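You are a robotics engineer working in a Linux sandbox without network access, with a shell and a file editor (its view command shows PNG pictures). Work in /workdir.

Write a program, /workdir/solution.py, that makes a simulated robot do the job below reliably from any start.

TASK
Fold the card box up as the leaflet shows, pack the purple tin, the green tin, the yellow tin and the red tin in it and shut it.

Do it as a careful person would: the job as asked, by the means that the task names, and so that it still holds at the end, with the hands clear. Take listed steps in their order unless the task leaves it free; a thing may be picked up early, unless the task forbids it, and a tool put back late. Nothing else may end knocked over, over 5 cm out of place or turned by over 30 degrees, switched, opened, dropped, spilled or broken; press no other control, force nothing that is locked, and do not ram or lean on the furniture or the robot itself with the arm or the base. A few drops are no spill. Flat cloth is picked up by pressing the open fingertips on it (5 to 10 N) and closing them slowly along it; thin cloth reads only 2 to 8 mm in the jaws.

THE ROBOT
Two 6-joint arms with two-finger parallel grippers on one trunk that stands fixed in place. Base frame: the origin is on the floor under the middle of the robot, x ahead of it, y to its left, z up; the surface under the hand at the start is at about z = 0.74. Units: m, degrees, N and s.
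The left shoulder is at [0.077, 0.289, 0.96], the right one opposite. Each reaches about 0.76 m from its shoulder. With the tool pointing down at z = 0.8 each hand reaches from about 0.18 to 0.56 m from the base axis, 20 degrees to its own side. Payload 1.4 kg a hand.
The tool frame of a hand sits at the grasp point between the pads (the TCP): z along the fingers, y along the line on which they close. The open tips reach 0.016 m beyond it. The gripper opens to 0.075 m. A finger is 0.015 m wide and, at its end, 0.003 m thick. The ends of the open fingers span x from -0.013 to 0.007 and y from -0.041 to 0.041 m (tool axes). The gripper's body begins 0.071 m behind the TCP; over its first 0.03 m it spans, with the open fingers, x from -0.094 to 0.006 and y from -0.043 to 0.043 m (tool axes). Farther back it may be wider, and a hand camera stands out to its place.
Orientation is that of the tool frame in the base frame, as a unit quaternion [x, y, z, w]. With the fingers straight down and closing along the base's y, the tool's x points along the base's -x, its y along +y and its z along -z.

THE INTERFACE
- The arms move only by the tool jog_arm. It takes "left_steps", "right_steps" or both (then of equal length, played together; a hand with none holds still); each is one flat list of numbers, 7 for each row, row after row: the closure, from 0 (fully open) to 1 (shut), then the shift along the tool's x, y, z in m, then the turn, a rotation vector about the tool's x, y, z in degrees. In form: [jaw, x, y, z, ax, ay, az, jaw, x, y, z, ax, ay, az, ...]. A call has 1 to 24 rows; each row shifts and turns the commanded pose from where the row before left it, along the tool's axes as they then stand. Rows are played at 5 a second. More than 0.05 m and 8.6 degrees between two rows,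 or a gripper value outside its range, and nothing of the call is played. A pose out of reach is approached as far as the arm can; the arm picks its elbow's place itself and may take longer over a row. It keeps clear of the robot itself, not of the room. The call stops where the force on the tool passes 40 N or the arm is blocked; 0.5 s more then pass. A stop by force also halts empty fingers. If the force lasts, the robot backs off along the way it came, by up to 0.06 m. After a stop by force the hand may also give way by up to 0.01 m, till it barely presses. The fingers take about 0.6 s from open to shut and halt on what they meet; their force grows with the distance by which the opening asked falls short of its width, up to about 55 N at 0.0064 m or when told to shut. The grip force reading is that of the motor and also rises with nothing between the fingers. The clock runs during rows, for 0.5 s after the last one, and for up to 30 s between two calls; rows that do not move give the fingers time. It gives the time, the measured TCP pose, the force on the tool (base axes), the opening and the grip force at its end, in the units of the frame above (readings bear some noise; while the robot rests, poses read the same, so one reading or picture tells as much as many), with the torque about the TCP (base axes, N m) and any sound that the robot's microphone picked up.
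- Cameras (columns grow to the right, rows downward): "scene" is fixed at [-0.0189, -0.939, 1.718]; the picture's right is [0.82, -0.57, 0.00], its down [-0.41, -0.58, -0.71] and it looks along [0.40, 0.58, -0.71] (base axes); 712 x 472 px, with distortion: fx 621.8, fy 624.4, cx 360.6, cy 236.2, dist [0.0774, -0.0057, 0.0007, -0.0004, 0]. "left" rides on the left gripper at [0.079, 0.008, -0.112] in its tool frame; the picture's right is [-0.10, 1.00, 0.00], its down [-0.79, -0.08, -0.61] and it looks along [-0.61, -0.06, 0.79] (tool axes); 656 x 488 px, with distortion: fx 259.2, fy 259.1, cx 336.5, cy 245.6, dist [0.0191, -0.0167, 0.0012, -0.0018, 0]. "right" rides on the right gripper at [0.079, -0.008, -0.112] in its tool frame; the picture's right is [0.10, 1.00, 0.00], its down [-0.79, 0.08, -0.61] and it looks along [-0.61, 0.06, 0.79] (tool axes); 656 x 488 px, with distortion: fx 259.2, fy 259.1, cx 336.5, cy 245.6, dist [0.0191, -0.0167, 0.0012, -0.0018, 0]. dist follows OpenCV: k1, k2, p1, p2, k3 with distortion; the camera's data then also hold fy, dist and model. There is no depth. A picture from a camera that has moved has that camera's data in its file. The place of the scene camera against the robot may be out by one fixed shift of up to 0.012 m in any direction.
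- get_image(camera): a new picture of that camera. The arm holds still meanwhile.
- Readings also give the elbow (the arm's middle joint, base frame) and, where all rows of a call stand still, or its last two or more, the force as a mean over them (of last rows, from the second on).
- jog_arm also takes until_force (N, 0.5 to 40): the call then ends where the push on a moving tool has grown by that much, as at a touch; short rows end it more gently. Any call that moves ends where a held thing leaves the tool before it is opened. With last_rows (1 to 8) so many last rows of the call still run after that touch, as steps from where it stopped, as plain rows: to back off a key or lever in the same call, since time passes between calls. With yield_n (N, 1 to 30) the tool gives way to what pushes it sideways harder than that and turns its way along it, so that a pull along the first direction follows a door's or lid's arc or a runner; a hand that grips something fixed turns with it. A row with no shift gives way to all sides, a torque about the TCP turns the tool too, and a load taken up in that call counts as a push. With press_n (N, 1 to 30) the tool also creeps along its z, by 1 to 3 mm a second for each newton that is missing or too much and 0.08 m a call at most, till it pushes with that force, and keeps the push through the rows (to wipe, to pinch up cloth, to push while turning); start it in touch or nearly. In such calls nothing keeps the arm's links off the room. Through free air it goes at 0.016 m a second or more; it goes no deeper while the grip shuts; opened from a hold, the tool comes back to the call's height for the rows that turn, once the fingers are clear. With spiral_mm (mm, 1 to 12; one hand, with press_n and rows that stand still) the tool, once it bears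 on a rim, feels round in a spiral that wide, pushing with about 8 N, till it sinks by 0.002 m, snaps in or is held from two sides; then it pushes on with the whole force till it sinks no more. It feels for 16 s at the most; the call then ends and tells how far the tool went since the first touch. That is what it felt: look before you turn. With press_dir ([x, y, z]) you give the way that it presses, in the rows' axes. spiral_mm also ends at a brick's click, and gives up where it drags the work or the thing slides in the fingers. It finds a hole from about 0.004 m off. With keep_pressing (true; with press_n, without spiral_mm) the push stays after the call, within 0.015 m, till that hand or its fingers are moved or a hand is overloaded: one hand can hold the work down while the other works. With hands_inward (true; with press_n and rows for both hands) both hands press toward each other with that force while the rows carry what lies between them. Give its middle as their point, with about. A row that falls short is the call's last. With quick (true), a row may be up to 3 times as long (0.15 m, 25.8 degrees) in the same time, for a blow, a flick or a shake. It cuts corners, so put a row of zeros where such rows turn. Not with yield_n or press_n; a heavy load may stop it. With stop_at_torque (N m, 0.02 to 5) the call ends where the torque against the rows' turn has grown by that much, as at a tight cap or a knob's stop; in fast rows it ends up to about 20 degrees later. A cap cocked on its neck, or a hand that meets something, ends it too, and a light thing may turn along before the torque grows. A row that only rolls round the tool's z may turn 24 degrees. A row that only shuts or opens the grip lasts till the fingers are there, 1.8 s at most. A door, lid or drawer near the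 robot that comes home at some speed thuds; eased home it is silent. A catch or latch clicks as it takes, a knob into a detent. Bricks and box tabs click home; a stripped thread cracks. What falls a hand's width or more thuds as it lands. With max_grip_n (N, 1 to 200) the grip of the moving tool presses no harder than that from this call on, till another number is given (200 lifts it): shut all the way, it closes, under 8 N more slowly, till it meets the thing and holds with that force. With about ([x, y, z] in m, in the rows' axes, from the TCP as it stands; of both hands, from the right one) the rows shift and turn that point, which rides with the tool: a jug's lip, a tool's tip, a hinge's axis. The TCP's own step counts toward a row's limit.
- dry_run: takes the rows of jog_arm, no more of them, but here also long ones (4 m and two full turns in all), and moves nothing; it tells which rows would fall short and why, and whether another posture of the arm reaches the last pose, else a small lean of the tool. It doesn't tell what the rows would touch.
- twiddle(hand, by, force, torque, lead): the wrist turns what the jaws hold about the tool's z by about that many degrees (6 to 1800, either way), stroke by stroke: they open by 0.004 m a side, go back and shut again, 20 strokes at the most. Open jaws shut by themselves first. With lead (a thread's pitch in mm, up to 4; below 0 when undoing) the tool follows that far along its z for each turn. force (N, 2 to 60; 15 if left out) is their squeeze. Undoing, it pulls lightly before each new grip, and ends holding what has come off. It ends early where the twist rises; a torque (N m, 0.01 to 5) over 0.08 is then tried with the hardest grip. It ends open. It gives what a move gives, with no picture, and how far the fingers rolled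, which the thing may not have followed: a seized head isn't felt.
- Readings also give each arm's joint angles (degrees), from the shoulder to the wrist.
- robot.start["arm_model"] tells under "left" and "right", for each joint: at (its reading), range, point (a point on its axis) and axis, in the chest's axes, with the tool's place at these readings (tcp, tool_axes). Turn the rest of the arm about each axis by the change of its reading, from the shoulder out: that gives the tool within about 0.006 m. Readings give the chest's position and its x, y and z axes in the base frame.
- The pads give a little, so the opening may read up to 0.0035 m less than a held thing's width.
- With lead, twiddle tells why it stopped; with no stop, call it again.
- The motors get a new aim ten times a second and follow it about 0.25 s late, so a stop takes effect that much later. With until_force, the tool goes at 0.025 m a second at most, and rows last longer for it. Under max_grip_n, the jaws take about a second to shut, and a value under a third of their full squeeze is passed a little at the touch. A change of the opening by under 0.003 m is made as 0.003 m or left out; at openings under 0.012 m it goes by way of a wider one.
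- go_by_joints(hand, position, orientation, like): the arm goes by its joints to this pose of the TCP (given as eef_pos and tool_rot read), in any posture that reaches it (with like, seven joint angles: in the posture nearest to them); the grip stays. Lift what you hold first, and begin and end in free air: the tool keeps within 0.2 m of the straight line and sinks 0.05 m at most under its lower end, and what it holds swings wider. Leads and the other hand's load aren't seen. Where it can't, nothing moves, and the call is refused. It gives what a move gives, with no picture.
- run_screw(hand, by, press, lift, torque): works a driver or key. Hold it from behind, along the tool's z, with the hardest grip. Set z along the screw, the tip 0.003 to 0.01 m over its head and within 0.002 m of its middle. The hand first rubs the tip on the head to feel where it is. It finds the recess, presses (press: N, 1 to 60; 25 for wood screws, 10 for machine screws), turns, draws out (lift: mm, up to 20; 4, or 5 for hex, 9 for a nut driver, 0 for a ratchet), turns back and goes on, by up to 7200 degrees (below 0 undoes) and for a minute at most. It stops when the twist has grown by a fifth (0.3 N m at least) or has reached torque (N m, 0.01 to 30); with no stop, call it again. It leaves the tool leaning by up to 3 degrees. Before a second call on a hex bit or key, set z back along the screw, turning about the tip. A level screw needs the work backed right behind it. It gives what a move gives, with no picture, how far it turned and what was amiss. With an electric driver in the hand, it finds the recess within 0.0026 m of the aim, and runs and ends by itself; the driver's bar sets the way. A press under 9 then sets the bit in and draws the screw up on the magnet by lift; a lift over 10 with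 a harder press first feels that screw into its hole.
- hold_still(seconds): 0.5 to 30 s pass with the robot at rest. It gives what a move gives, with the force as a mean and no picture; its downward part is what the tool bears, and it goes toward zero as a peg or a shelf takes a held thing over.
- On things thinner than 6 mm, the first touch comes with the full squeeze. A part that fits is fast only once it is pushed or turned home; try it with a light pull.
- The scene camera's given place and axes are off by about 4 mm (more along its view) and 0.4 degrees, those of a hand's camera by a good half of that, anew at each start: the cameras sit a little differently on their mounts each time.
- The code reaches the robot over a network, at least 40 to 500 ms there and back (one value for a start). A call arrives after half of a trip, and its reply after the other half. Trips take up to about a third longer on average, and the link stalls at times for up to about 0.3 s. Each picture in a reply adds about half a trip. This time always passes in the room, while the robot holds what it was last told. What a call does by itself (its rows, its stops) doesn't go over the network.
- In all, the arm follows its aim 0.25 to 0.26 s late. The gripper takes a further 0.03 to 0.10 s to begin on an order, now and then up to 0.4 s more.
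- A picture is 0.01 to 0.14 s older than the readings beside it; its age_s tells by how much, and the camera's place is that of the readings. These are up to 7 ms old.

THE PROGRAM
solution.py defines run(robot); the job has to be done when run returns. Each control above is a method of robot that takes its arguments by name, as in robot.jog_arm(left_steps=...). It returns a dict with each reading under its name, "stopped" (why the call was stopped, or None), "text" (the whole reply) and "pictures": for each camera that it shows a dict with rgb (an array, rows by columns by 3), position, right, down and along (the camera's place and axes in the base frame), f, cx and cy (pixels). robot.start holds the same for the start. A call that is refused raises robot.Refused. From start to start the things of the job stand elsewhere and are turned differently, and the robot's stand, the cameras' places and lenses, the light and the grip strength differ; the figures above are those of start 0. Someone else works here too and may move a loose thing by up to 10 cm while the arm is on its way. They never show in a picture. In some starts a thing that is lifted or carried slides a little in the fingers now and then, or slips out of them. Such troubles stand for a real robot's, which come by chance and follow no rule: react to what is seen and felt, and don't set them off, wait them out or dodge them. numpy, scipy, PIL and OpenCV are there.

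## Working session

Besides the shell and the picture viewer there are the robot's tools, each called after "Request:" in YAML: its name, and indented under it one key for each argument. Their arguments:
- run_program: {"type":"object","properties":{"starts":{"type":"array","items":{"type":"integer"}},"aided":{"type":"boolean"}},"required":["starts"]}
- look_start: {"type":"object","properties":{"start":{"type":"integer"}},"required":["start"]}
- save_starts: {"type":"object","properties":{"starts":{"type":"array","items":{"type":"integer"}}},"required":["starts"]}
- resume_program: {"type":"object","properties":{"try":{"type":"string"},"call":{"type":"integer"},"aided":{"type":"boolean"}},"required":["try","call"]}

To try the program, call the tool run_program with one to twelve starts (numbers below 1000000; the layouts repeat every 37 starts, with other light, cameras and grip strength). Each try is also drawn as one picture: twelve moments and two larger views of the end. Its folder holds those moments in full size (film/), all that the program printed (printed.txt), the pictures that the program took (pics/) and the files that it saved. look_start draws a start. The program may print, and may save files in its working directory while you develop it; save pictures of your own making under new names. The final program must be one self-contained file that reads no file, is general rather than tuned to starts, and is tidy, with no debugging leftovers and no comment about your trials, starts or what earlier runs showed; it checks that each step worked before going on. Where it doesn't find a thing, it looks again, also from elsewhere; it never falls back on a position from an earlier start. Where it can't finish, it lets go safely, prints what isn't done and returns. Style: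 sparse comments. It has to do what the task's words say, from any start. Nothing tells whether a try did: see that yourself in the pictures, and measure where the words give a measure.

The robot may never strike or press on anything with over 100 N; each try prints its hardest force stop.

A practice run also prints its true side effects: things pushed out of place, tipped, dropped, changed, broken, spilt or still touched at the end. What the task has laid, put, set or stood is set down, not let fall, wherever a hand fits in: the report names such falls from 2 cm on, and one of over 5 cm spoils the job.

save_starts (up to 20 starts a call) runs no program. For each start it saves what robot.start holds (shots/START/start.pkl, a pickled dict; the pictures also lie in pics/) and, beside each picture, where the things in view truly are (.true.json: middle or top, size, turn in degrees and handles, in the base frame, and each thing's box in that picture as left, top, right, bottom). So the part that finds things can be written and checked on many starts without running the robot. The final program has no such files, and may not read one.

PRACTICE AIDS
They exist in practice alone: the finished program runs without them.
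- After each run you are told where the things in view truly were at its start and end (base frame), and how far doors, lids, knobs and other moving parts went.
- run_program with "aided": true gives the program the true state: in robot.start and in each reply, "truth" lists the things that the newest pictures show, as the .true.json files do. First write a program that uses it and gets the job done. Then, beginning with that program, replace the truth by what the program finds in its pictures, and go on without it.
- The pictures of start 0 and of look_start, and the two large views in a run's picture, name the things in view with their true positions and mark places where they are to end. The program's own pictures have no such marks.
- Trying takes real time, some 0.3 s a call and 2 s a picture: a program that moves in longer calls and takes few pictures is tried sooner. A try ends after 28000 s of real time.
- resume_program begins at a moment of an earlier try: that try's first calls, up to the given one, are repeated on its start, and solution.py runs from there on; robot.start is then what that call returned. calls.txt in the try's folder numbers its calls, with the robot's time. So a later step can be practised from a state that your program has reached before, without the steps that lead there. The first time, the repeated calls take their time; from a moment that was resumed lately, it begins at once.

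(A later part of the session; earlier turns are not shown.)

```bash
cd /workdir && cat src/a_kin.py src/b_box.py src/c_see.py
```

```text
"""Folds the card box, packs the four tins and shuts the lid. Lengths are in mm, angles in degrees."""
import re
from collections import namedtuple

import cv2
import numpy as np
from scipy.optimize import least_squares
from scipy.sparse.csgraph import dijkstra
from scipy.spatial.distance import cdist
from scipy.spatial.transform import Rotation

HANDS = ('left', 'right')
OTHER = {'left': 'right', 'right': 'left'}
SIDE = {'left': 1, 'right': -1}
TABLE = 740.0


class Trouble(Exception):
    pass


# Poses are 4 x 4 matrices; most of these functions also take stacks of them.

def sin(a):
    return np.sin(np.radians(a))


def cos(a):
    return np.cos(np.radians(a))


def atan(y, x):
    return np.degrees(np.arctan2(y, x))


def shift(x=0.0, y=0.0, z=0.0):
    p = np.stack(np.broadcast_arrays(x, y, z), -1)
    T = np.tile(np.eye(4), p.shape[:-1] + (1, 1))
    T[..., :3, 3] = p
    return T


def turn(i, j, angle):
    T = np.tile(np.eye(4), np.shape(angle) + (1, 1))
    T[..., i, i] = T[..., j, j] = cos(angle)
    T[..., j, i], T[..., i, j] = sin(angle), -sin(angle)
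    return T


def rx(angle):
    return turn(1, 2, angle)


def ry(angle):
    return turn(2, 0, angle)


def rz(angle):
    return turn(0, 1, angle)


inv, norm = np.linalg.inv, np.linalg.norm


def frame(R, p):
    T = shift(*p)
    T[:3, :3] = R
    return T


def twist(v):
    return frame(Rotation.from_rotvec(v[3:], degrees=True).as_matrix(), v[:3])


def untwist(T):
    return np.r_[T[:3, 3], Rotation.from_matrix(T[:3, :3]).as_rotvec(degrees=True)]


def apply(T, points):
    points = np.asarray(points, float)
    out = np.atleast_2d(points) @ np.swapaxes(T[..., :3, :3], -1, -2) + T[..., None, :3, 3]
    return out[..., 0, :] if points.ndim == 1 else out


def flatten(T):
    return shift(T[0, 3], T[1, 3], TABLE) @ rz(atan(T[1, 0], T[0, 0]))


def grid(*axes):
    """All combinations of the values, one column for each axis."""
    return [a.reshape(-1, 1) for a in np.meshgrid(*axes, indexing='ij')]


DOWN = ry(180)


def ori(roll=0, tilt=0, toward=0):
    """Fingers down, rolled about the vertical, then the tips leaned by tilt toward a heading."""
    return rz(toward) @ ry(-tilt) @ rz(roll - toward) @ DOWN


# The arms. Joint angles are in the right arm's sense for both.

UPPER, FORE, FORE_BEND, WRIST = 264.0, np.hypot(245, 60), atan(60, 245), 74.0
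TOOL = ry(90) @ shift(43.9, 0, 166.3)
LOWEST = np.array([-148, -88, 2, -88, -88, -118])
HIGHEST = np.array([148, 118, 175, 88, 88, 118])
STIFFNESS = np.array([5760.0, 6110, 4890, 244, 244, 192])
STICTION = np.array([0.08, 0.2, 0.1, 0.4, 0.42, 0.5])
FLEX = np.array([0.25, 0.38, 0.38, 0.18, 0.18, 0.05])
GAPE = 75.0
TIP = np.array([0, 0, 16.0])


def shoulder(hand):
    return shift(60, 300 * SIDE[hand], 960)


def chain(hand, q):
    """The frame of each joint, and the tool's."""
    q = np.moveaxis(q, -1, 0)
    frames = [shoulder(hand) @ rz(q[0])]
    for link in (shift(20) @ ry(q[1]), shift(z=UPPER) @ ry(q[2]), shift(-60, 0, 245) @ ry(q[3] - 90),
                 shift(WRIST) @ rz(-q[4]), rx(q[5]), TOOL):
        frames.append(frames[-1] @ link)
    return frames


def fk(hand, q):
    return chain(hand, q)[-1]


def ik(hand, T):
    """Joint angles for a tool pose, and how far the wrist is within full stretch."""
    hub = inv(shoulder(hand)) @ T @ inv(TOOL)
    x, y, z = np.moveaxis(hub[..., :3, 3], -1, 0)
    yaw = atan(y, x)
    M = rz(-yaw) @ hub
    pitch = (atan(-M[..., 2, 0], M[..., 0, 0]) + 90) % 360 - 90
    swing = -np.degrees(np.arcsin(np.clip(M[..., 1, 0], -1, 1)))
    M = rz(swing) @ ry(-pitch) @ M
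    r, z = np.hypot(x, y) - 20 - WRIST * cos(pitch), z + WRIST * sin(pitch)
    bend = np.degrees(np.arccos(np.clip((r * r + z * z - UPPER ** 2 - FORE ** 2) / (2 * UPPER * FORE), -1, 1)))
    lift, elbow = atan(r, z) - atan(FORE * sin(bend), UPPER + FORE * cos(bend)), bend + FORE_BEND
    q = np.stack([yaw, lift, elbow, pitch + 90 - lift - elbow, swing, atan(M[..., 2, 1], M[..., 1, 1])], -1)
    return q, UPPER + FORE - np.hypot(r, z)


def compliance(hand, q, point):
    """How far each joint yields for each newton along x, y and z at a point of the tool."""
    frames = chain(hand, q)
    place = (frames[-1] @ shift(*np.moveaxis(point, -1, 0)))[..., :3, 3]
    levers = [sign * np.cross(F[..., :3, axis], place - F[..., :3, 3])
              for F, axis, sign in zip(frames, (2, 1, 1, 1, 2, 0), (1, 1, 1, 1, -1, 1))]
    return np.stack(levers, -2) / STIFFNESS[:, None]


def tool_pose(reply, hand):
    return frame(Rotation.from_quat(reply[hand + '_tool_rot']).as_matrix(), np.multiply(reply[hand + '_eef_pos'], 1000))


def camera_pose(picture):
    u, _, v = np.linalg.svd(np.array([picture['right'], picture['down'], picture['along']], float).T)
    return frame(u @ v, np.multiply(picture['position'], 1000))


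# A hand as balls: x, y, z, radius, and with which finger (-1, 0, 1) the ball moves.
FINGER = [(14, 1.8, (5, -1, -6)), (8, 2.5, (4.5, -4, -12)), (0, 3.2, (4, -7, -18)), (-9, 4.5, (2.5, -12, -26)),
          (-20, 6, (1, -12, -24, -36)), (-33, 8.5, (-1.5, -18, -34, -50)), (-52, 12, (-5, -28, -51, -74))]
BALLS = np.array([(x, s * r, z, r, s) for z, r, xs in FINGER for x in xs for s in (-1, 1)]
                 + [(x, y, -72 if y else -85, 14, 0) for x in (-7, -44, -81) for y in (-30, 0, 30)]
                 + [(-44, 0, z, 31, 0) for z in (-105, -135, -166)] + [(79, 0, -125, 22, 0), (35, 0, -115, 18, 0)])
RADII = np.r_[BALLS[:, 3], [42] * 3, [40] * 7]
FROM_TIP = np.r_[norm(BALLS[:, [0, 2]] - TIP[[0, 2]], axis=1), [200] * 10]
BULKY = RADII > 8
ON_FINGER = np.r_[BALLS[:, 4] != 0, [False] * 10]


def balls(hand, q, width):
    frames = chain(hand, q)
    tool = frames[-1]
    spread = (np.asarray(width)[..., None] / 2 * BALLS[:, 4])[..., None] * tool[..., None, :3, 1]
    wrist = apply(frames[3], [(WRIST, 0, 50), (35, 0, 50), (0, 0, 0)])
    fore = apply(frames[2], [(-60, 0, z) for z in (200, 150, 100, 50)] + [(0, 0, 0)])
    upper = apply(frames[1], [(0, 0, 200), (0, 0, 130)])
    return np.concatenate([apply(tool, BALLS[:, :3]) + spread, wrist, fore, upper], -2)


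# The blank lying flat: origin under the middle of the base, y toward the front wall, card from z = 0 to 3.

Panel = namedtuple('Panel', 'parent hinge heading outline')
CARD, WALL, TIN_RADIUS, TIN_HEIGHT = 3.0, 86.5, 27.5, 20.0


def mirrored(half):
    return half + [(-x, y) for x, y in reversed(half)]


def blank():
    panels = {
        'base': Panel(None, (0, 0), 0, mirrored([(86.5, -86.5), (86.5, 86.5)])),
        'front': Panel('base', (0, 86.5), 90, mirrored([(88, 86.5), (88, 137.5)])),
        'top': Panel('front', (0, 137.5), 90, mirrored([(83, 137.5), (83, 144.4)])),
        'inner': Panel('top', (0, 144.4), 90, mirrored([(82, 144.4), (80.5, 194.5)])),
        'back': Panel('base', (0, -86.5), -90, mirrored([(88, -137.7), (88, -86.5)])),
        'lid': Panel('back', (0, -137.7), -90, mirrored([(81.7, -301), (81.7, -137.7)])),
        'tuck': Panel('lid', (0, -301), -90, mirrored([(65, -344.5), (76, -301)]))}
    ear = [(89.5, 83.2), (135.7, 83.2), (135.7, 124), (125.5, 143.4), (89.5, 143.4)]
    wing = [(81.7, -294.5), (124.3, -279.5), (124.3, -191), (120, -183), (113, -170), (104, -159), (93, -149), (81.7, -144)]
    for s, end in ((-1, 'near '), (1, 'far ')):
        heading = 90 - 90 * s
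        for name, parent, hinge, out, outline in (
                ('side', 'base', (86.5, 0), heading, [(86.5, -83.5), (137.7, -83.5), (137.7, 83.5), (86.5, 83.5)]),
                ('front ear', end + 'side', (112.6, 83.2), 90, ear),
                ('back ear', end + 'side', (112.6, -83.2), -90, [(x, -y) for x, y in reversed(ear)]),
                ('wing', 'lid', (81.7, -235), heading, wing)):
            panels[end + name] = Panel(parent, (s * hinge[0], hinge[1]), out, [(s * x, y) for x, y in outline[::s]])
    return panels


PANELS = blank()
CREASES = {name: shift(*p.hinge, CARD / 2) @ rz(p.heading) for name, p in PANELS.items()}
LENGTHS = {name: apply(inv(CREASES[name]), np.c_[p.outline, np.zeros(len(p.outline))])[:, 0].max() for name, p in PANELS.items()}
Solid = namedtuple('Solid', 'pose half rounding')


class Box:
    def __init__(self, pose, angles=None):
        self.pose = pose
        self.angles = {name: 0.0 for name in PANELS} | (angles or {})

    def but(self, angles):
        return Box(self.pose, self.angles | angles)

    def pick(self, index):
        """Of angles that differ between ways and along them, the indexed part."""
        return Box(self.pose, {name: np.atleast_2d(a)[index if len(np.atleast_2d(a)) > 1 else (slice(None),) + index[1:]] if np.ndim(a) else a
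                               for name, a in self.angles.items()})

    def panel(self, name):
        """Takes a panel's points from the flat blank to where they are now."""
        if name is None:
            return self.pose
        return self.crease(name) @ ry(-np.asarray(self.angles[name])) @ inv(CREASES[name])

    def crease(self, name):
        """On the crease: x outward in the plane of the panel it hangs on, z to the side that it folds to."""
        return self.panel(PANELS[name].parent) @ CREASES[name]

    def solids(self):
        out = {}
        for name, panel in PANELS.items():
            low, high = np.min(panel.outline, 0), np.max(panel.outline, 0)
            out[name] = Solid(self.panel(name) @ shift(*(low + high) / 2, CARD / 2), np.r_[high - low, CARD] / 2, 0)
        return out


def distance(solid, points):
    d = np.abs(apply(inv(solid.pose), points)) - solid.half
    across = np.hypot(np.maximum(d[..., 0], 0), np.maximum(d[..., 1], 0)) - solid.rounding
    return np.hypot(np.maximum(across, 0), np.maximum(d[..., 2], 0)) + np.minimum(np.maximum(across, d[..., 2]), 0)


def tin_solid(place):
    return Solid(shift(*place[:2], place[2] + TIN_HEIGHT / 2), np.array([0, 0, TIN_HEIGHT / 2]), TIN_RADIUS)


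BOARD = Solid(shift(0, 0, 858), np.array([165, 480, 40]), 0)
FIXTURES = {'table': Solid(shift(400, 0, TABLE - 100), np.array([2000, 2000, 100]), 0), 'board': BOARD._replace(half=BOARD.half - [20, 0, 0])}


HALF_OUTLINE = [(0, 194.5), (31, 194.5), (32, 197.3), (63, 197.3), (64, 194.5), (80.5, 194.5), (83, 139), (88, 139), None,
                (89.5, 143.4), (125.5, 143.4), (135.7, 124), (135.7, 83.8), (137.7, 83.8), (137.7, -83.8), (135.7, -83.8),
                (135.7, -124), (125.5, -143.4), (89.5, -143.4), None, (83, -144.5), (93, -149), (104, -159), (113, -170),
                (120, -183), (124.3, -191), (124.3, -279.5), (83, -294), None, (76, -302), (65, -344.5), (0, -344.5)]

def samples(line, step=4.0):
    P, N = [], []
    for a, b in zip(line[:-1], line[1:]):
        if a is None or b is None: continue
        a, b = np.array(a, float), np.array(b, float); L = np.linalg.norm(b - a)
        n = int(L / step)
        for i in range(n):
            p = a + (b - a) * (i + 0.5) / n; t = (b - a) / L
            for m in (1, -1):
                P.append([m * p[0], p[1], 3.0]); N.append([-m * t[1], t[0], 0])
    return np.array(P), np.array(N)
RIM, RIM_N = samples(HALF_OUTLINE)

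def project(p, X):
    z = np.maximum(X[..., 2], 1)
    x, y = X[..., 0] / z, X[..., 1] / z
    k1, k2, p1, p2, k3 = p['dist']
    r2 = np.minimum(x * x + y * y, 3.0)
    g = 1 + r2 * (k1 + r2 * (k2 + r2 * k3))
    u = x * g + 2 * p1 * x * y + p2 * (r2 + 2 * x * x)
    v = y * g + p1 * (r2 + 2 * y * y) + 2 * p2 * x * y
    return np.stack([p['f'] * u + p['cx'], p['fy'] * v + p['cy']], -1)

def sample(im, uv):
    uv = uv.astype(np.float32)
    s = uv.shape[:-1]
    uv = uv.reshape(s[0], -1, 2)
    return cv2.remap(im, uv[..., 0], uv[..., 1], cv2.INTER_LINEAR, borderMode=cv2.BORDER_CONSTANT, borderValue=np.nan).reshape(s)

def fit_flat(p, V, mask=None, ranges=(30, 20, 12, 8, 5, 3, 3)):
    rgb = p['rgb'].astype(np.float32)
    sm = cv2.GaussianBlur(rgb, (0, 0), 0.8)
    F = np.log(sm[..., 0] + 8) - np.log(sm[..., 2] + 8)
    g = project(p, apply(V, np.array([[x, y, 3] for x in np.linspace(-80, 80, 9) for y in np.linspace(-280, 160, 20)])))
    lum = sm.sum(2)
    f = sample(F, g); l = sample(lum, g); ok = np.isfinite(f) & (l > 0.6 * np.nanpercentile(l, 80))
    card = np.median(f[ok])
    Cs = np.exp(-((F - card) / 0.22) ** 2).astype(np.float32)
    dark = cv2.dilate((lum < 0.42 * np.median(l[ok])).astype(np.uint8), np.ones((1, 1)))
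    dark = cv2.dilate(cv2.morphologyEx(dark, cv2.MORPH_OPEN, np.ones((7, 7))), np.ones((7, 7)))
    if mask is not None: dark |= mask
    Cs[dark > 0] = np.nan
    rel = sm[..., 0] - sm[..., 2] * np.exp(card - 0.5)
    rel = (rel / np.median(sample(rel, g)[ok])).astype(np.float32); rel[dark > 0] = np.nan
    V0 = V.copy()
    for R in ranges:
        X = apply(V, RIM); uv = project(p, X)
        t = project(p, apply(V, RIM + np.cross(RIM_N, [0, 0, 1]))) - uv
        n = np.c_[t[:, 1], -t[:, 0]]; n /= np.linalg.norm(n, axis=1)[:, None] + 1e-9
        n *= np.sign(((project(p, apply(V, RIM + RIM_N)) - uv) * n).sum(1))[:, None]
        w = 4 if R > 3 else 2
        s = np.arange(-R - w, R + w + .1, 0.5)
        prof = sample(Cs if R > 3 else rel, uv[:, None] + n[:, None] * s[None, :, None])
        k = 2 * w
        step = sum(prof[:, k - i:len(s) - k - i] - prof[:, k + i:len(s) - k + i] for i in range(1, k + 1)) / k
        step = np.nan_to_num(step, nan=-1)
        j = step.argmax(1); best = step.max(1); d = s[k:-k][j]
        good = (best > 0.35) & (X[:, 2] > 30) & (j > 0) & (j < step.shape[1] - 1)
        if good.sum() < 20: return None
        target = uv + n * d[:, None]
        for it in range(4):
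            X = apply(V, RIM); uv = project(p, X)
            r = ((target - uv) * n).sum(1)
            J = np.stack([((project(p, apply(twist(e * 1e-2), X)) - uv) * n).sum(1) / 1e-2 for e in np.eye(6)], 1)
            W = good / (1 + (r / max(0.7, R / 5)) ** 2) ** 2
            e0 = untwist(V @ inv(V0))
            pr = np.array([1 / 15] * 3 + [1 / 4] * 3) ** 2 * max(1, R / 3) ** 2
            H = J.T @ (J * W[:, None]) + np.diag(pr)
            V = twist(np.linalg.solve(H, J.T @ (W * r) - pr * e0)) @ V
    inl = good & (abs(r) < 1.5)
    return V, inl.sum(), np.sqrt(np.mean(r[inl] ** 2)), np.linalg.inv(H)
```

```bash
cd /workdir && cat src/d_rig.py
```

```text
# Spread of what is calibrated: joint offsets, the camera's mount, the arm's foot.
CAL_SPREAD = np.r_[[3.5] * 6, [1.5] * 3, [0.23] * 3, [4] * 3, [0.57] * 3]
Step = namedtuple('Step', 'pose width force point', defaults=(None, np.zeros(3), TIP))


class Arm:
    """One arm's readings, and the model that turns them into true poses."""

    def __init__(self, hand, reply):
        self.hand, self.cal = hand, np.zeros(18)
        self.sag, self.way = np.zeros(6), np.zeros(6)
        self.read(reply)
        self.resync()
        self.gape = GAPE
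        self.mount = inv(self.command) @ camera_pose(reply['pictures'][hand])

    def read(self, reply):
        self.q = ik(self.hand, tool_pose(reply, self.hand))[0]
        self.force = -np.array(reply.get(self.hand + '_mean force', reply[self.hand + '_wrist_force']))
        self.width = reply[self.hand + '_grip_width'] * 1000
        self.squeeze = reply[self.hand + '_gripper_force']

    def resync(self):
        self.command, self.aim = fk(self.hand, self.q), self.q - self.sag

    def foot(self, cal):
        return shoulder(self.hand) @ twist(cal[12:]) @ inv(shoulder(self.hand))

    def true(self, q, cal=None):
        cal = self.cal if cal is None else cal
        return self.foot(cal) @ fk(self.hand, q + cal[:6])

    def camera(self, q, cal=None):
        cal = self.cal if cal is None else cal
        return self.true(q, cal) @ self.mount @ twist(cal[6:12])

    def solve(self, T):
        q, slack = ik(self.hand, inv(self.foot(self.cal)) @ T)
        return q - self.cal[:6], slack

    def balls(self, q, width):
        return apply(self.foot(self.cal), balls(self.hand, q + self.cal[:6], width))

    @property
    def strain(self):
        return ik(self.hand, self.command)[0] - self.sag - self.q

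    @property
    def links(self):
        """Joint angles with the flex that lies beyond the encoders."""
        return self.q - FLEX * (self.strain - np.clip(self.strain, -STICTION, STICTION))

    @property
    def pose(self):
        return self.true(self.links)

    @property
    def goal(self):
        return self.true(self.aim)

    def felt(self, point=TIP):
        """Force that the hand exerts at a point of the tool, from how far the joints lag."""
        weight = 1 / (STICTION + 0.1)
        return np.linalg.lstsq(compliance(self.hand, self.q, point) * weight[:, None], self.strain * weight, rcond=None)[0]

    def loaded(self, q, force, point):
        """The joint command under which the arm stands at q and exerts the force."""
        return q + self.sag + (1 + FLEX) * (compliance(self.hand, q, point) @ np.asarray(force, float)[..., None])[..., 0]

    def rows(self, step):
        q = self.solve(step.pose)[0]
        self.way = np.clip(self.way + (q - self.aim) / (0.5 * STICTION), -1, 1)
        self.aim, self.gape = q, self.gape if step.width is None else float(np.clip(step.width, 0, GAPE))
        target = fk(self.hand, self.loaded(q, step.force, step.point) + 0.7 * self.way * STICTION)
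        change = untwist(inv(self.command) @ target)
        rows = []
        for left in range(1 + int(max(norm(change[:3]) / 45, norm(change[3:]) / 8.4)), 0, -1):
            change = untwist(inv(self.command) @ target) / left
            self.command = self.command @ twist(change)
            rows.append([1 - self.gape / GAPE, *change[:3] / 1000, *change[3:]])
        return rows


def between(A, B, pace=25.0, point=TIP):
    """Poses that take a point of the tool along a straight line from A to B."""
    change = untwist(inv(A @ shift(*point)) @ B @ shift(*point))
    count = 1 + int(max(norm(change[:3]) / pace, norm(change[3:]) / 7))
    return [A @ shift(*point) @ twist(change * (i + 1) / count) @ shift(*-point) for i in range(count)]


def reach(q):
    return np.minimum(np.minimum(q - LOWEST, HIGHEST - q).min(-1) / 8, (q[..., 2] - FORE_BEND - 12) / 10)


def off_trunk(hand, q, width):
    return (distance(BOARD, balls(hand, q, width)) - RADII - 7).min(-1) / 12


def apart(ours, theirs):
    radii = [np.resize(RADII[BULKY], bulk.shape[2]) for bulk in (ours, theirs)]
    reach = radii[0][:, None] + radii[1] + 6
    return np.array([[min((cdist(a[k], b[k]) - reach).min() for k in (0, 1)) for b in theirs] for a in ours]) / 20


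def rows_of(conditions, rows, count):
    return {key: value[rows] if np.ndim(value) > 1 and len(value) == count else value for key, value in conditions.items()}


def merit(score, cost):
    return np.minimum(score, 1) + 0.2 * score - cost - 10 * (score < 0.1)


def shortlist(score, cost, count):
    order = np.argsort(-merit(score, np.ravel(cost)))
    return order[score[order] > 0.05][:count]


class Rig:
    """Both arms, what stands around them, and moves that keep clear of it."""

    def __init__(self, robot):
        self.robot = robot
        self.arms = {hand: Arm(hand, robot.start) for hand in HANDS}
        self.box, self.tins, self.fixtures = None, {}, dict(FIXTURES)
        self.views, self.heard, self.busy, self.laden = [], '', set(), set()
        self.calls = 0

    def call(self, name, **args):
        self.calls += 1
        reply = getattr(self.robot, name)(**args)
        if 'left_eef_pos' in reply:
            for arm in self.arms.values():
                arm.read(reply)
        self.heard += ''.join(line for line in reply.get('text', '').splitlines() if line.startswith('heard'))
        return reply

    def picture(self, camera):
        reply = self.call('get_image', camera=camera)
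        self.note(reply)
        return reply['pictures'][camera]

    def play(self, hand, steps, **options):
        """Tells whether all steps were played. Card that slides out of the jaws stops a call, too, but does no harm."""
        arm = self.arms[hand]
        rows = [(i, row) for i, step in enumerate(steps) for row in arm.rows(step)]
        for first in range(0, len(rows), 24):
            reply = self.call('jog_arm', **{hand + '_steps': [x for _, row in rows[first:first + 24] for x in row]}, **options)
            self.text = reply['text']
            if reply['stopped'] or 'out of reach' in reply['text']:
                print('STOP', hand, reply['stopped'] or [l for l in self.text.split('\n') if 'out of reach' in l][0])
                arm.resync()
                slid = re.search(r'row (\d+).*left the tool', reply['stopped'] or '')
                if slid and hand not in self.laden:
                    return self.play(hand, steps[rows[min(first + int(slid[1]), len(rows)) - 1][0]:], **options)
                return False
        return True

    def move(self, hand, pose, width=None, force=np.zeros(3), point=TIP, pace=25.0, rest=1, **options):
        poses = between(self.arms[hand].goal, pose, pace, point)
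        return self.play(hand, [Step(T, width, force, point) for T in poses + [pose] * rest], **options)

    def rate(self, hand, poses, width, force=None, point=TIP, box=None, touch=()):
        """For each row of poses: 1 or more if all are in easy reach and well clear, below 0 if not possible."""
        arm = self.arms[hand]
        q, slack = arm.solve(poses)
        pushed = q if force is None else arm.loaded(q, force, point)
        score = np.minimum(np.minimum(reach(q), reach(pushed)), np.minimum(slack / 10, 1.5)).min(-1)
        live = score > 0
        if live.any():
            width = np.broadcast_to(width, slack.shape)[live]
            clear = self.clearance(arm.balls(q[live], width), (box or self.box).pick((live,)), touch)
            score[live] = np.minimum(score[live], np.minimum(clear, off_trunk(hand, pushed[live], width)).min(-1))
        return score

    def clearance(self, centres, box, touch):
        need = np.minimum(0.2 * FROM_TIP, 20)
        solids = self.fixtures | {name: tin_solid(place) for name, place in self.tins.items()} | box.solids()
        score = np.full(centres.shape[:-2], 1.5)
        for name, solid in solids.items():
            gap = distance(solid, centres) - RADII
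            if name in touch:
                gap = np.where(ON_FINGER, np.inf, gap / need)
            elif name == 'table':
                gap = np.where(FROM_TIP > 15, gap / need, np.inf)
            else:
                gap = gap / (need + 4)
            score = np.minimum(score, gap.min(-1))
        return score

    def bulk(self, hand, poses, width, force=None, point=TIP, **_):
        """For each row of poses, the arm's larger balls where they truly are and where the robot is told to put them."""
        arm = self.arms[hand]
        q = arm.solve(poses)[0]
        told = balls(hand, q if force is None else arm.loaded(q, force, point), width)
        return np.stack([arm.balls(q, width), told], 1)[..., BULKY, :].reshape(len(poses), 2, -1, 3)

    def room(self, hand, bulk):
        other = self.arms[OTHER[hand]]
        told = balls(other.hand, ik(other.hand, other.command)[0], other.width)
        return apart(bulk, np.array([[other.balls(other.links, other.width), told]])[..., BULKY, :])[:, 0]

    def choose(self, hand, poses, width, cost, what, **conditions):
        """The best row of poses; the other hand makes way unless it is busy."""
        score = self.rate(hand, poses, width, **conditions)
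        short = shortlist(score, cost, 150)
        if len(short):
            room = self.room(hand, self.bulk(hand, poses[short], **rows_of(dict(conditions, width=width), short, len(poses))))
            score = np.minimum(score[short], room if OTHER[hand] in self.busy else np.maximum(room, 1))
            best = np.argmax(merit(score, np.ravel(cost)[short]))
            print('  plan', what, hand, 'score %.2f of %.2f' % (score[best], score.max()))
            if score[best] > 0.05:
                if room[best] < 1 and OTHER[hand] not in self.busy:
                    self.park(OTHER[hand])
                return short[best]
        raise Trouble(f'found no way for the {hand} hand to {what}')

    def go(self, hand, pose, width=None):
        """Goes through free air; the other hand makes way if it has to."""
        other, way = OTHER[hand], self.route(hand, pose, width)
        if other not in self.busy and (way is None or self.room(hand, self.bulk(hand, np.array([way]), GAPE))[0] < 2):
            self.park(other)
            way = self.route(hand, pose, width)
        self.travel(hand, way, width)

    def park(self, hand):
        self.travel(hand, self.route(hand, shift(280, 330 * SIDE[hand], 960) @ DOWN))

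    def travel(self, hand, way, width=None):
        arm = self.arms[hand]
        if way is None:
            raise Trouble(f'found no way for the {hand} hand to move')
        if not self.play(hand, [Step(T, width) for T in way + way[-1:] * 2]):
            raise Trouble(f'the {hand} arm was stopped on its way')
        arm.sag += 0.5 * np.clip(arm.aim - arm.q, -2, 2)

    def route(self, hand, pose, width=None):
        """The shortest clear way through raised, withdrawn and random poses, or None."""
        arm = self.arms[hand]
        width = max(arm.gape if width is None else width, arm.width)
        ends = np.array([arm.goal, pose])
        q = arm.solve(ends)[0]
        along_way, turned, x, y, z = np.random.default_rng(0).random((5, 70, 1))
        spots = arm.true(q[0] + (q[1] - q[0]) * np.clip(2 * turned[:, 0, None] - 0.5, 0, 1))
        spots[:, :3, 3] = ends[0, :3, 3] + (ends[1] - ends[0])[:3, 3] * along_way + np.c_[200 * x - 110, (260 * y - 40) * SIDE[hand], 170 * z]
        near = [shift(z=d) @ ends for d in (30, 70, 130)] + [ends @ shift(z=-d) for d in (30, 70)]
        nodes = np.vstack([q, arm.solve(np.concatenate(near + [spots]))[0]])

        def margins(q):
            true = arm.balls(q, width)
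            room = self.room(hand, np.stack([true, balls(hand, q, width)], 1)[..., BULKY, :])
            return np.min([reach(q), self.clearance(true, self.box, ()), off_trunk(hand, q, width), room - 0.2], 0)

        def span(a, b):
            return norm((a - b) * [7, 7, 6, 3, 3, 2], axis=-1)

        scores = margins(nodes)
        wanted = np.minimum(scores[:2], 0.8) - 0.1
        nodes = nodes[(scores > 0.5) | (np.arange(len(nodes)) < 2) | ((np.arange(len(nodes)) < 12) & (scores > wanted.min()))]
        cost, worst = span(nodes[:, None], nodes) + 40, {}
        for _ in range(80):
            before = dijkstra(cost, indices=1, return_predecessors=True)[1]
            path = [0]
            while path[-1] != 1:
                path.append(before[path[-1]])
            legs = [tuple(sorted(leg)) for leg in zip(path, path[1:])]
            if all(leg in worst for leg in legs):
                break
            for a, b in set(legs) - set(worst):
                q = np.linspace(nodes[a], nodes[b], 3 + int(span(nodes[a], nodes[b]) / 18))
                need = np.minimum(0.8, (wanted + span(q[:, None], nodes[:2]) / 150).min(1))
                lack = np.maximum(need - margins(q), 0)
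                worst[a, b] = lack.max()
                cost[a, b] = cost[b, a] = cost[a, b] + 3000 * lack.max() ** 2 + 100 * lack.sum()
        lack = max(worst.get(leg, 9) for leg in legs)
        if lack > 0.2: print('  route', hand, 'lack %.2f' % lack, wanted.round(2))
        if lack > 0.6:
            return None
        way = []
        for a, b in zip(nodes[path], nodes[path[1:]]):
            way += list(arm.true(np.linspace(a, b, 1 + len(between(arm.true(a), arm.true(b), 35)))[1:]))
        return way

    def land(self, hand, pose, point=TIP):
        """Lowers the hand till it touches; tells how much higher than in the pose that was."""
        arm = self.arms[hand]
        self.move(hand, shift(z=7) @ pose, pace=10, rest=2)
        free = arm.force[2]
        for height in (3.5, 1.5, -0.5, -2.5, -5, -8, -12, -17):
            self.move(hand, shift(z=height) @ pose, rest=2)
            if arm.force[2] < free - 3.5:
                rise = apply(arm.pose, point)[2] - apply(pose, point)[2]
                print('  land', hand, height, 'F %.1f -> %.1f rise %.1f' % (free, arm.force[2], rise), (apply(arm.pose, point) - apply(pose, point))[:2].round(1))
                return rise
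        raise Trouble(f'the {hand} hand felt nothing under it')

    def survey(self, hand):
        arm, pic = self.arms[hand], self.picture(hand)
        fit = fit_flat(pic, inv(arm.camera(arm.q)) @ self.box.pose)
        if fit and fit[1] > 60:
            self.views.append((hand, arm.q.copy(), fit[0], fit[3]))
            self.adjust()
        return fit

    def adjust(self):
        weights = [np.linalg.cholesky(inv(v[3] + np.diag([1.0] * 3 + [0.17 ** 2] * 3))).T for v in self.views]

        def residual(z):
            cal = dict(zip(HANDS, z[:36].reshape(2, 18)))
            out = [z[:36] / np.tile(CAL_SPREAD, 2)]
            for (hand, q, V, _), W in zip(self.views, weights):
                out.append(W @ untwist(inv(self.arms[hand].camera(q, cal[hand])) @ shift(z[36], z[37], TABLE) @ rz(z[38]) @ inv(V)))
            return np.concatenate(out)

        B = self.box.pose
        guess = np.concatenate([self.arms[h].cal for h in HANDS] + [[B[0, 3], B[1, 3], atan(B[1, 0], B[0, 0])]])
        z = least_squares(residual, guess, loss='soft_l1', f_scale=2.0, x_scale=np.r_[CAL_SPREAD, CAL_SPREAD, 5, 5, 1], max_nfev=8).x
        for hand, cal in zip(HANDS, z[:36].reshape(2, 18)):
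            self.arms[hand].cal = cal
        self.box.pose = shift(z[36], z[37], TABLE) @ rz(z[38])
```

```bash
cd /workdir && cat src/e_acts.py
```

```text
def toe(R):
    """The lowest point of the shut fingertips, in the tool's frame."""
    return np.stack(np.broadcast_arrays(-0.5 + 7.5 * np.clip(-R[..., 2, 0] / 0.09, -1, 1), 0, 16), -1)


def placed(R, point):
    """Poses turned as R that have this point of the tool at R's origin."""
    return R @ shift(*np.moveaxis(-np.asarray(point, float), -1, 0))


def along(T, *vector):
    return (T[..., :3, :3] @ np.stack(np.broadcast_arrays(*vector), -1)[..., None].astype(float))[..., 0]


Task = namedtuple('Task', 'hand poses cost conditions')
HOLD_GAPE = 50.0
ROLL = ('front', 'top', 'inner', 'near front ear', 'far front ear')
SKIN = np.array([(x, y * (3 + 0.22 * d), 16 - d) for d in range(0, 41, 4) for x in (7, -8 - 0.9 * d) for y in (-1, 1)])


class Job(Rig):
    def holds(self, hand, xs, ys, push, box=None, gape=HOLD_GAPE):
        """Ways to press on the blank with both fingertips."""
        x, y, roll, tilt = grid(xs, ys, np.arange(-180, 180, 30), [-45, -35, -25, -12, 0, 12, 25, 35, 45])
        R = self.box.pose @ shift(x, y, CARD) @ rz(roll) @ ry(tilt) @ DOWN
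        conditions = dict(width=gape, force=np.array([0, 0, -push]), point=toe(R), touch=FLAT_PANELS, box=box)
        return Task(hand, placed(R, toe(R)), abs(tilt) / 150, conditions)

    def pair(self, work, hold, what, lever=None):
        """The best way for one hand to work while the other holds."""
        scores = [self.rate(task.hand, task.poses, **task.conditions) for task in (work, hold)]
        a, b = shortlist(scores[0], work.cost, 24), shortlist(scores[1], hold.cost, 400)
        if len(a) == 0 or len(b) == 0:
            raise Trouble(f'found no way for the {(hold if len(a) else work).hand} hand to {what}')
        gap = apart(*(self.bulk(task.hand, task.poses[rows], **rows_of(task.conditions, rows, len(task.poses))) for task, rows in ((work, a), (hold, b))))
        score = np.minimum(gap, np.minimum.outer(scores[0][a], scores[1][b]))
        cost = work.cost[a] + hold.cost[b].T + (lever(a, b) if lever else 0)
        i, j = np.unravel_index(np.argmax(merit(score, cost)), score.shape)
        print('  pair', what, work.hand, 'work %.2f hold %.2f gap %.2f cost %.2f' % (scores[0][a[i]], scores[1][b[j]], gap[i, j], cost[i, j]))
        if score[i, j] < 0.05:
            raise Trouble(f'found no room for both hands to {what}')
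        return a[i], hold.poses[b[j], 0]

    def hold(self, hand, pose, push, side=np.zeros(3), gape=HOLD_GAPE):
        arm, point = self.arms[hand], toe(pose)
        self.go(hand, shift(z=25) @ pose, gape)
        self.land(hand, pose, point)
        pose = shift(*(apply(arm.pose, point) - apply(pose, point))) @ pose
        force = np.array([0, 0, -0.7 * push])
        for share in (0, 1):
            self.play(hand, [Step(pose, None, force + share * side, point)] * 3)
            force[2] -= np.clip(push + arm.force[2], -10, 10)
        self.busy.add(hand)
        print('  hold', hand, apply(inv(self.box.pose) @ arm.pose, point).round(), 'tilt %.0f' % np.degrees(np.arccos(-pose[2, 2])), arm.force.round())

    def let_go(self, hand, rise=30):
        arm = self.arms[hand]
        self.busy.discard(hand)
        self.play(hand, [Step(arm.goal)])
        self.move(hand, shift(z=rise) @ arm.goal, rest=0)

    def pry(self, hand, G, length, touch, vs):
        """Starts a flat flap off the table: one fingertip presses behind the crease, the other pad turns the edge up."""
        arm = self.arms[hand]
        v, facing, cant, most = grid(vs, [-1, 1], [-25, -12, 0, 12, 25], [17, 22, 27, 32])
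        lean = np.linspace(0, 1, 3) * (most + 3) - 3
        R = G @ shift(length - 69, v, CARD) @ ry(-lean) @ rx(cant) @ rz(90 * facing) @ DOWN
        heel = toe(R[:, :1]) + facing[..., None] * [0, 40, 0]
        i = self.choose(hand, placed(R, heel), GAPE, abs(cant) / 60 + (32 - most) / 30 + abs(v) / 500, 'start a fold', touch=touch,
                        force=along(G, -np.array([0, 5, 5]), 0, -28), point=heel)
        v, facing, cant, most, corner = v[i, 0], facing[i, 0], cant[i, 0], most[i, 0], heel[i, 0] * [1, 0, 1]
        print('  v', v, 'facing', facing, 'cant', cant, 'most', most)

        def inner(width):
            return corner + [0, facing * (width / 2 + 2.5), 0]

        def at(u, z, lean, point):
            return placed(G @ shift(u, v, z) @ ry(-lean) @ rx(cant) @ rz(90 * facing) @ DOWN, point)

        def log(tag, cam='scene'):
            self.picture(cam); T = inv(G) @ arm.pose
            print('  ', tag, 'w %.1f f %.0f' % (arm.width, arm.squeeze), apply(T, inner(arm.width)).round(1), (G[:3, :3].T @ arm.force).round(), 'b %.1f' % (-facing * np.degrees(np.arcsin(T[2, 1]))), state(self))

        outer = corner - [0, facing * GAPE / 2, 0]
        self.go(hand, at(length + 8, 22, -3.5, outer), GAPE)
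        before = self.box.pose
        self.look(hand)
        G = self.box.pose @ inv(before) @ G
        G = shift(z=self.land(hand, at(length + 8, 0, -3.5, outer), outer)) @ G
        u, v = apply(inv(G) @ arm.pose, inner(GAPE))[:2]
        force = np.array([0, 0, -20.0])

        def bear(leans, widths, width=0, **options):
            steps = [Step(at(u, CARD, b, inner(w)), w if width is None else width, along(G, *force), inner(w)) for b, w in zip(leans, widths)]
            self.play(hand, steps, **options)

        for _ in range(2):
            bear([-2.8] * 3, [GAPE] * 3, None)
            force[2] -= np.clip(31 + arm.force[2], -10, 10)
        bear([-2.8] * 5, [GAPE - 6] * 5, max_grip_n=11)
        log('squeeze')
        for n, b in enumerate(np.arange(2, most + 1, 5)):
            force[0] = -np.clip(b + 1, 0, 5)
            force[2] -= 0.5 * np.clip(31 + arm.force[2], -6, 6)
            bear([b - 3.3, b - 1.6, b, b], [arm.width] * 4, max_grip_n=9.5 + n % 2 * 0.5)
        log(b)
        u, width, full = apply(inv(G) @ arm.pose, inner(arm.width))[0], arm.width, force.copy()
        steps = []
        for t in np.linspace(0, 1, 9)[1:]:
            w = width + (GAPE - width) * min(1, 2 * t)
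            steps.append(Step(at(u, CARD, most * (1 - t) + 8 * t, inner(w)), w, along(G, *(0.7 * full * [(1 - t) ** 2, 0, 1 - t * t])), inner(w)))
        self.play(hand, steps + [Step(at(u, 30, 8, inner(GAPE)))] * 2, max_grip_n=200)
        log('back')

    def fold_side(self, name):
        hand, length, end = 'right', LENGTHS[name], name[:-4]
        touch = (name, 'base', end + 'front ear', end + 'back ear')
        s = 1 if end == 'far ' else -1
        if self.box.angles[name] < 8:
            self.pry(hand, self.box.crease(name) @ shift(z=-CARD / 2), length, touch, [-30, 0, 30])
            self.box.angles[name] = 19
            cheat(self)
        rest = self.box.angles[name]

        def corner(angle):
            return np.array([length * cos(angle) + 1.5 * sin(angle), 1.5 + length * sin(angle) - 1.5 * cos(angle)])

        low = max(2, corner(rest)[1] - 16)
        under = corner(rest)[1] - low
        way = [(corner(rest)[0] + 12, low, 0, 0)] + [(corner(rest)[0] + 1, low, push, 0) for push in (1, 3, 5)]
        way += [(*(corner(a) + [2, -under]), 6, 0) for a in np.arange(rest + 6, 75, 6) if corner(a)[1] - under < 30]
        way += [(u, 31, 6, 0) for u in np.arange(way[-1][0] - 7, -16, -7)] + [(-22, 29, 6, 2), (-27, 26, 6, 5)]
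        way = np.array(way)
        G = self.box.crease(name) @ shift(z=-CARD / 2)
        v, facing, lean, cant, wide = grid(s * np.array([-50, -30, -10]), [-1, 1], [-15, -8, -3, 3, 10], [-35, -20, -10, 0, 10, 20, 35], [0, 1])
        R = ry(-lean) @ rx(cant) @ rz(90 * facing) @ DOWN
        u, z, push, _ = way[[0, 3, -7, -1]].T
        gape = wide * np.interp(u, (-30, 0, 35), (20, 35, GAPE))
        nose = toe(G @ R) + (facing * np.where(wide, -gape / 2, 3))[..., None] * [0, 1, 0]
        conditions = dict(width=gape, force=along(G, -push, 0, 0), point=nose, touch=touch, box=self.box.but({name: np.array([rest, rest, 80, 138])}))
        cost = abs(cant) / 200 + (lean + 15) / 60 - 0.15 * wide + 9 * wide * (low - GAPE * sin(lean) < 6)
        work = Task(hand, placed(G @ shift(u, v, z) @ R, nose), cost, conditions)
        hold = self.holds(OTHER[hand], s * np.array([-30, -10, 10]), [-10, 15, 40, 60], 25)
        spot = apply(inv(G) @ hold.poses[:, 0], TIP)
        i, pose = self.pair(work, hold, 'fold the ' + name, lambda a, b: abs(v[a] - spot[b, 1]) / 300 - spot[b, 0] / 400)
        print('  v', v[i], 'facing', facing[i], 'lean', lean[i], 'cant', cant[i], 'wide', wide[i])
        R, nose, v, facing, wide = R[i, 0], nose[i, 0], v[i, 0], facing[i, 0], wide[i, 0]

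        def at(u, z, push=0, down=0):
            gape = wide * np.interp(u, (-30, 0, 35), (20, 35, GAPE))
            point = np.array([nose[0], facing * (-gape / 2 if wide else 3), nose[2]])
            return Step(placed(G @ shift(u, v, z) @ R, point), gape, along(G, -push, 0, -down), point)

        def log(tag):
            self.picture('scene'); a = self.arms[hand]
            print('  ', tag, apply(inv(G) @ a.pose, nose * [1, a.width / 75 if wide else 1, 1]).round(1), (G[:3, :3].T @ a.force).round(), state(self))

        self.go(hand, at(way[0, 0], low + 30).pose, wide * GAPE)
        self.hold(OTHER[hand], pose, 25, along(G, 2, 0, 0))
        self.play(hand, [at(way[0, 0], low + 12)] + [at(*row) for row in way] + [at(*way[-1])] * 3)
        log('over')
        self.call('hold_still', seconds=5)
        self.play(hand, [at(-20, 30, 4), at(-5, 32, 2), at(15, 34), at(25, 45), at(25, 70)])
        self.let_go(OTHER[hand])
        self.box.angles[name] = 78
        log('done')

    def fold_ear(self, name, most=152):
        """One finger sweeps the ear round while the other stays outside the side; the jaws then close on both."""
        side, front = PANELS[name].parent, 'front' in name
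        hand, rest = 'left' if front else 'right', self.box.angles[name]
        box = self.box.but({side: 85 if front else 90})
        E = box.crease(name)
        inward = -np.sign(E[2, 1])
        H = E @ rx(90 * inward)
        angles = np.r_[rest - 24, rest - 12, np.linspace(rest, most, 17)]
        x = 42 * cos(angles) + 1.5 * sin(angles)
        y = 42 * sin(angles) - 1.5 * cos(angles) - np.interp(angles, (70, 100), (5, 0))
        gape = np.maximum(y + np.interp(angles, (118, 142), (25, 2.5)), 14)
        tilt, swing, cant = grid([30, 36, 42, 50], [-24, -12, 0, 12, 24], [-10, 0, 10])
        point = np.stack(np.broadcast_arrays(-8, -inward * gape / 2, 16), -1)
        poses = placed(H @ shift(x, inward * y, 0) @ rz(swing * np.interp(angles, (60, 130), (1, 0.3))) @ rx(cant) @ ori(180, tilt, 180), point)
        push = np.interp(angles, (rest - 12, rest + 10, 100, 140), (0, 0.8, 0.8, 0))
        force = along(H, -push * sin(angles), inward * push * cos(angles), 0)
        key = np.arange(0, len(angles), 3)
        conditions = dict(width=gape[key], force=force[key], point=point[key], touch=(name, side), box=box.but({name: np.maximum(angles[key], rest)}))
        cost = abs(tilt - 44) / 30 + abs(swing) / 60 + abs(cant) / 30
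        hold = self.holds(OTHER[hand], [-30, 0, 30], [-30, -65, -112] if front else [20, 50], 20)
        i, pose = self.pair(Task(hand, poses[:, key], cost, conditions), hold, 'fold the ' + name)
        print('  tilt', tilt[i], 'swing', swing[i], 'cant', cant[i])
        steps = [Step(*step) for step in zip(poses[i], gape, force, point)]
        self.go(hand, shift(z=45) @ steps[0].pose, gape[0])
        self.hold(OTHER[hand], pose, 20)
        half = np.searchsorted(angles, 70)
        self.play(hand, [Step(shift(z=20) @ steps[0].pose), steps[0]])

        def log(k, step, bias):
            if k >= 8:
                self.picture(hand); print('  ', k, (H[:3, :3].T @ (apply(self.arms[hand].pose, step.point) - apply(step.pose, step.point)) * [1, inward, 1]).round(), (H[:3, :3].T @ bias * [1, inward, 1]).round(1), state(self))

        self.follow(hand, steps, 2, log)
        self.call('hold_still', seconds=2)
        self.picture(hand); print('  over', (H[:3, :3].T @ (self.arms[hand].pose - steps[-1].pose)[:3, 3]).round(), 'w %.0f' % self.arms[hand].width, state(self))
        back = [step._replace(force=np.zeros(3)) for step in steps[:half - 1:-1]]
        self.play(hand, back + [Step(shift(z=z) @ back[-1].pose) for z in (0, 20, 45)])
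        self.box.angles[name] = 88
        self.let_go(OTHER[hand])
        self.picture(hand); print('  done', state(self))

    def start_front(self, hand='left'):
        self.pry(hand, self.box.crease('top') @ shift(z=-CARD / 2), 60, ('front', 'top', 'inner'), [-47, -15, 0, 15, 47])
        self.box.angles.update(top=6, inner=6)

    def follow(self, hand, steps, chunk=2, watch=None):
        """Plays the steps a few at a time, pushing harder or less as the soft wrist lags or leads."""
        arm, bias = self.arms[hand], np.zeros(3)
        for k in range(0, len(steps), chunk):
            part = [step._replace(force=step.force + bias) for step in steps[k:k + chunk]]
            if not self.play(hand, part + part[-1:]):
                raise Trouble(f'the {hand} hand was stopped')
            last = part[-1]
            bias = np.clip(bias + 0.15 * (apply(last.pose, last.point) - apply(arm.pose, last.point)), -5, 5)
            if watch: watch(k, last, bias)
        return bias

    def fold_front(self):
        """One finger rolls the front wall up and over the ears, then the other backs it from outside."""
        hand, arm = 'left', self.arms['left']
        G = self.box.crease('front') @ shift(z=-CARD / 2)
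        # The wall's three angles; then the tool's tilt, its opening, the fingertip's overlap and its push inward and up.
        way = np.array([(0, 2, 8, 35, 0, 12, 0, -1), (0, 2, 8, 35, 0, 12, 2, -1), (1, 6, 17, 35, 0, 24, 5, -1), (15, 12, 28, 35, 0, 22, 3, 0),
                        (42, 14, 29, 35, 30, 13, 2, 0.5), (72, 12, 24, 38, 50, 9, 2, -1), (88, 16, 28, 38, 60, 8, 2.5, -2),
                        (87, 26, 54, 34, 60, 9, 0.5, -4), (85, 26, 88, 24, 48, 14, -1, -4), (88, 32, 114, 10, 30, 14, -1, -3),
                        (90, 45, 120, 2, 16, 16, 0, -2), (90, 58, 118, 0, 15, 10, 0, 0)], float)
        stage = np.arange(0.75, len(way) - 0.9, 0.25)
        *angles, tilt, gape, overlap, push, lift = (np.interp(stage, np.arange(len(way)), column) for column in way.T)
        edge = apply(inv(G) @ self.box.but(dict(zip(ROLL, angles))).panel('inner'), [0, 194.5, 0])
        heading = np.maximum(sum(angles), 102 - tilt)
        u = edge[:, 0] - overlap * cos(heading) + np.interp(heading, (150, 200), (3, 0)) + 12 * (stage < 1)
        z = np.maximum(edge[:, 2] - overlap * sin(heading), 0.5)
        v, facing, first, last = grid([-35, -15, 15, 35], [-1, 1], [-25, -12, 0, 12, 25], np.arange(-45, 46, 11.25))
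        R = G @ shift(u, v, z) @ ry(tilt) @ rx(first + (last - first) * np.clip((stage - 9.5) / 1.5, 0, 1)) @ rz(90 * facing) @ DOWN
        point = (facing * gape / 2)[..., None] * [0, 1, 0] + TIP + (toe(R) - TIP) * (z < 15)[:, None]
        poses, force = placed(R, point), along(G, -push, 0, lift)
        key = np.arange(1, len(stage), 4)
        box = self.box.but({name: a[key] for name, a in zip(ROLL, angles)})
        roll = Task(hand, poses[:, key], abs(first) / 60 + abs(last) / 120 + abs(v) / 150,
                    dict(width=gape[key], force=force[key], point=point[:, key], box=box, touch=ROLL + ('base',)))
        cost = roll.cost + np.clip(1 - self.rate(hand, roll.poses, **roll.conditions), 0, None)[:, None] * 2
        i, press = self.pair(Task(hand, poses[:, -1:], cost, dict(width=15, touch=ROLL + ('base',))), self.ridge('right'), 'press the tabs home')
        same = (v == v[i]) & (facing == facing[i]) & (last == last[i])
        hold = self.holds('right', [-20, 0, 20], [-65, -50, -35], 25)
        i, pose = self.pair(roll._replace(cost=roll.cost + 99 * ~same), hold, 'fold the front wall')
        print('  v', v[i], 'facing', facing[i], 'cant', first[i], last[i])

        def log(tag, step, bias=np.zeros(3)):
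            if tag in (2, 4, 8, 12, 20, 28, 32, 36, 40) or isinstance(tag, str):
                self.picture('right'); T = inv(G) @ arm.pose
                print('  ', tag, 'w%.0f f%.0f' % (arm.width, arm.squeeze), apply(inv(G) @ step.pose, step.point)[::2].round(), apply(T, step.point)[::2].round(), (G[:3, :3].T @ arm.force)[::2].round(), ' '.join('%.0f' % self.ta[k] for k in ROLL + ('near side', 'far side')))

        self.go(hand, shift(z=25) @ poses[i, 0], 0)
        self.hold('right', pose, 25)
        rise = self.land(hand, poses[i, 0], point[i, 0])
        steps = [Step(*step) for step in zip(shift(z=rise) @ poses[i], gape, force, point[i])]
        self.follow(hand, steps, 2, log)
        self.play(hand, steps[-1:] * 3)
        self.box.angles.update(front=90, top=60, inner=120)
        for end in ('near ', 'far '):
            self.box.angles.update({end + 'side': 88, end + 'front ear': 90})
        self.let_go('right')
        self.busy.add(hand)
        log('let go', steps[-1]); print(state(self)); self.press = press; checkpoint(self, 'rolled')
        self.latch_front(press)

    def latch_front(self, pose):
        """The left hand keeps the inner wall lightly pinched while the right one presses its tabs home."""
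        left, right = self.arms['left'], self.arms['right']
        G = self.box.crease('front') @ shift(z=-CARD / 2)
        self.go('right', shift(z=20) @ pose, 0)
        self.land('right', pose)
        pose, force = shift(*(apply(right.pose, TIP) - apply(pose, TIP))) @ pose, np.array([0, 0, -15.0])
        self.heard = ''
        for n, push in enumerate((25, 30, 34, 34, 36, 36, 37, 37)):
            for _ in range(2):
                self.play('right', [Step(pose, 0, force)] * 3)
                force[2] -= 0.8 * np.clip(push + right.force[2], -10, 10)
            self.play('left', [Step(left.goal, 0)] * 7, max_grip_n=5 + 2 * (n % 2))
            self.picture('right'); print('  ', push, right.force.round(), 'w%.1f f%.0f' % (left.width, left.squeeze), apply(inv(G) @ right.pose, TIP).round(1), ' '.join('%s=%.1f' % (k, self.ta[k]) for k in ROLL[:3]), self.heard)
            if self.heard.count('click') >= 2:
                break
        self.box.angles.update(top=90, inner=90)
        self.let_go('right')
        self.play('left', [Step(left.goal, 30)] * 4, max_grip_n=200)
        self.let_go('left', 60)

    def ridge(self, hand):
        """Ways to press on the front wall's top."""
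        G = self.box.crease('front') @ shift(z=-CARD / 2)
        v, facing, swing, tilt, cant = grid([-55, -40, -25, 25, 40, 55], [-1, 1], [-40, -20, 0, 20, 40], [-25, -12, 0], np.arange(-45, 46, 15))
        R = G @ shift(-5, v, np.array([58, 85])) @ ry(tilt) @ rx(cant) @ rz(90 + 90 * facing + swing) @ DOWN
        box = self.box.but(dict(front=90, top=60, inner=120))
        conditions = dict(width=0, force=np.array([(0, 0, -34), (0, 0, 0)]), touch=ROLL, box=box)
        return Task(hand, placed(R, TIP), abs(tilt) / 50 + abs(cant) / 100 + abs(swing) / 100 + abs(v) / 200, conditions)

    def look(self, hand):
        B, n = local(self, hand)
        print('  look', n, untwist(inv(self.box.pose) @ B).round(1) if n else '')
        if n > 40:
            tip = self.arms[hand].pose[:3, 3]
            F = flatten(B)
            self.box.pose = shift(*(tip - apply(F @ inv(B), tip))[:2], 0) @ F


FLAT_PANELS = ('base', 'front', 'top', 'inner', 'back', 'lid')
```

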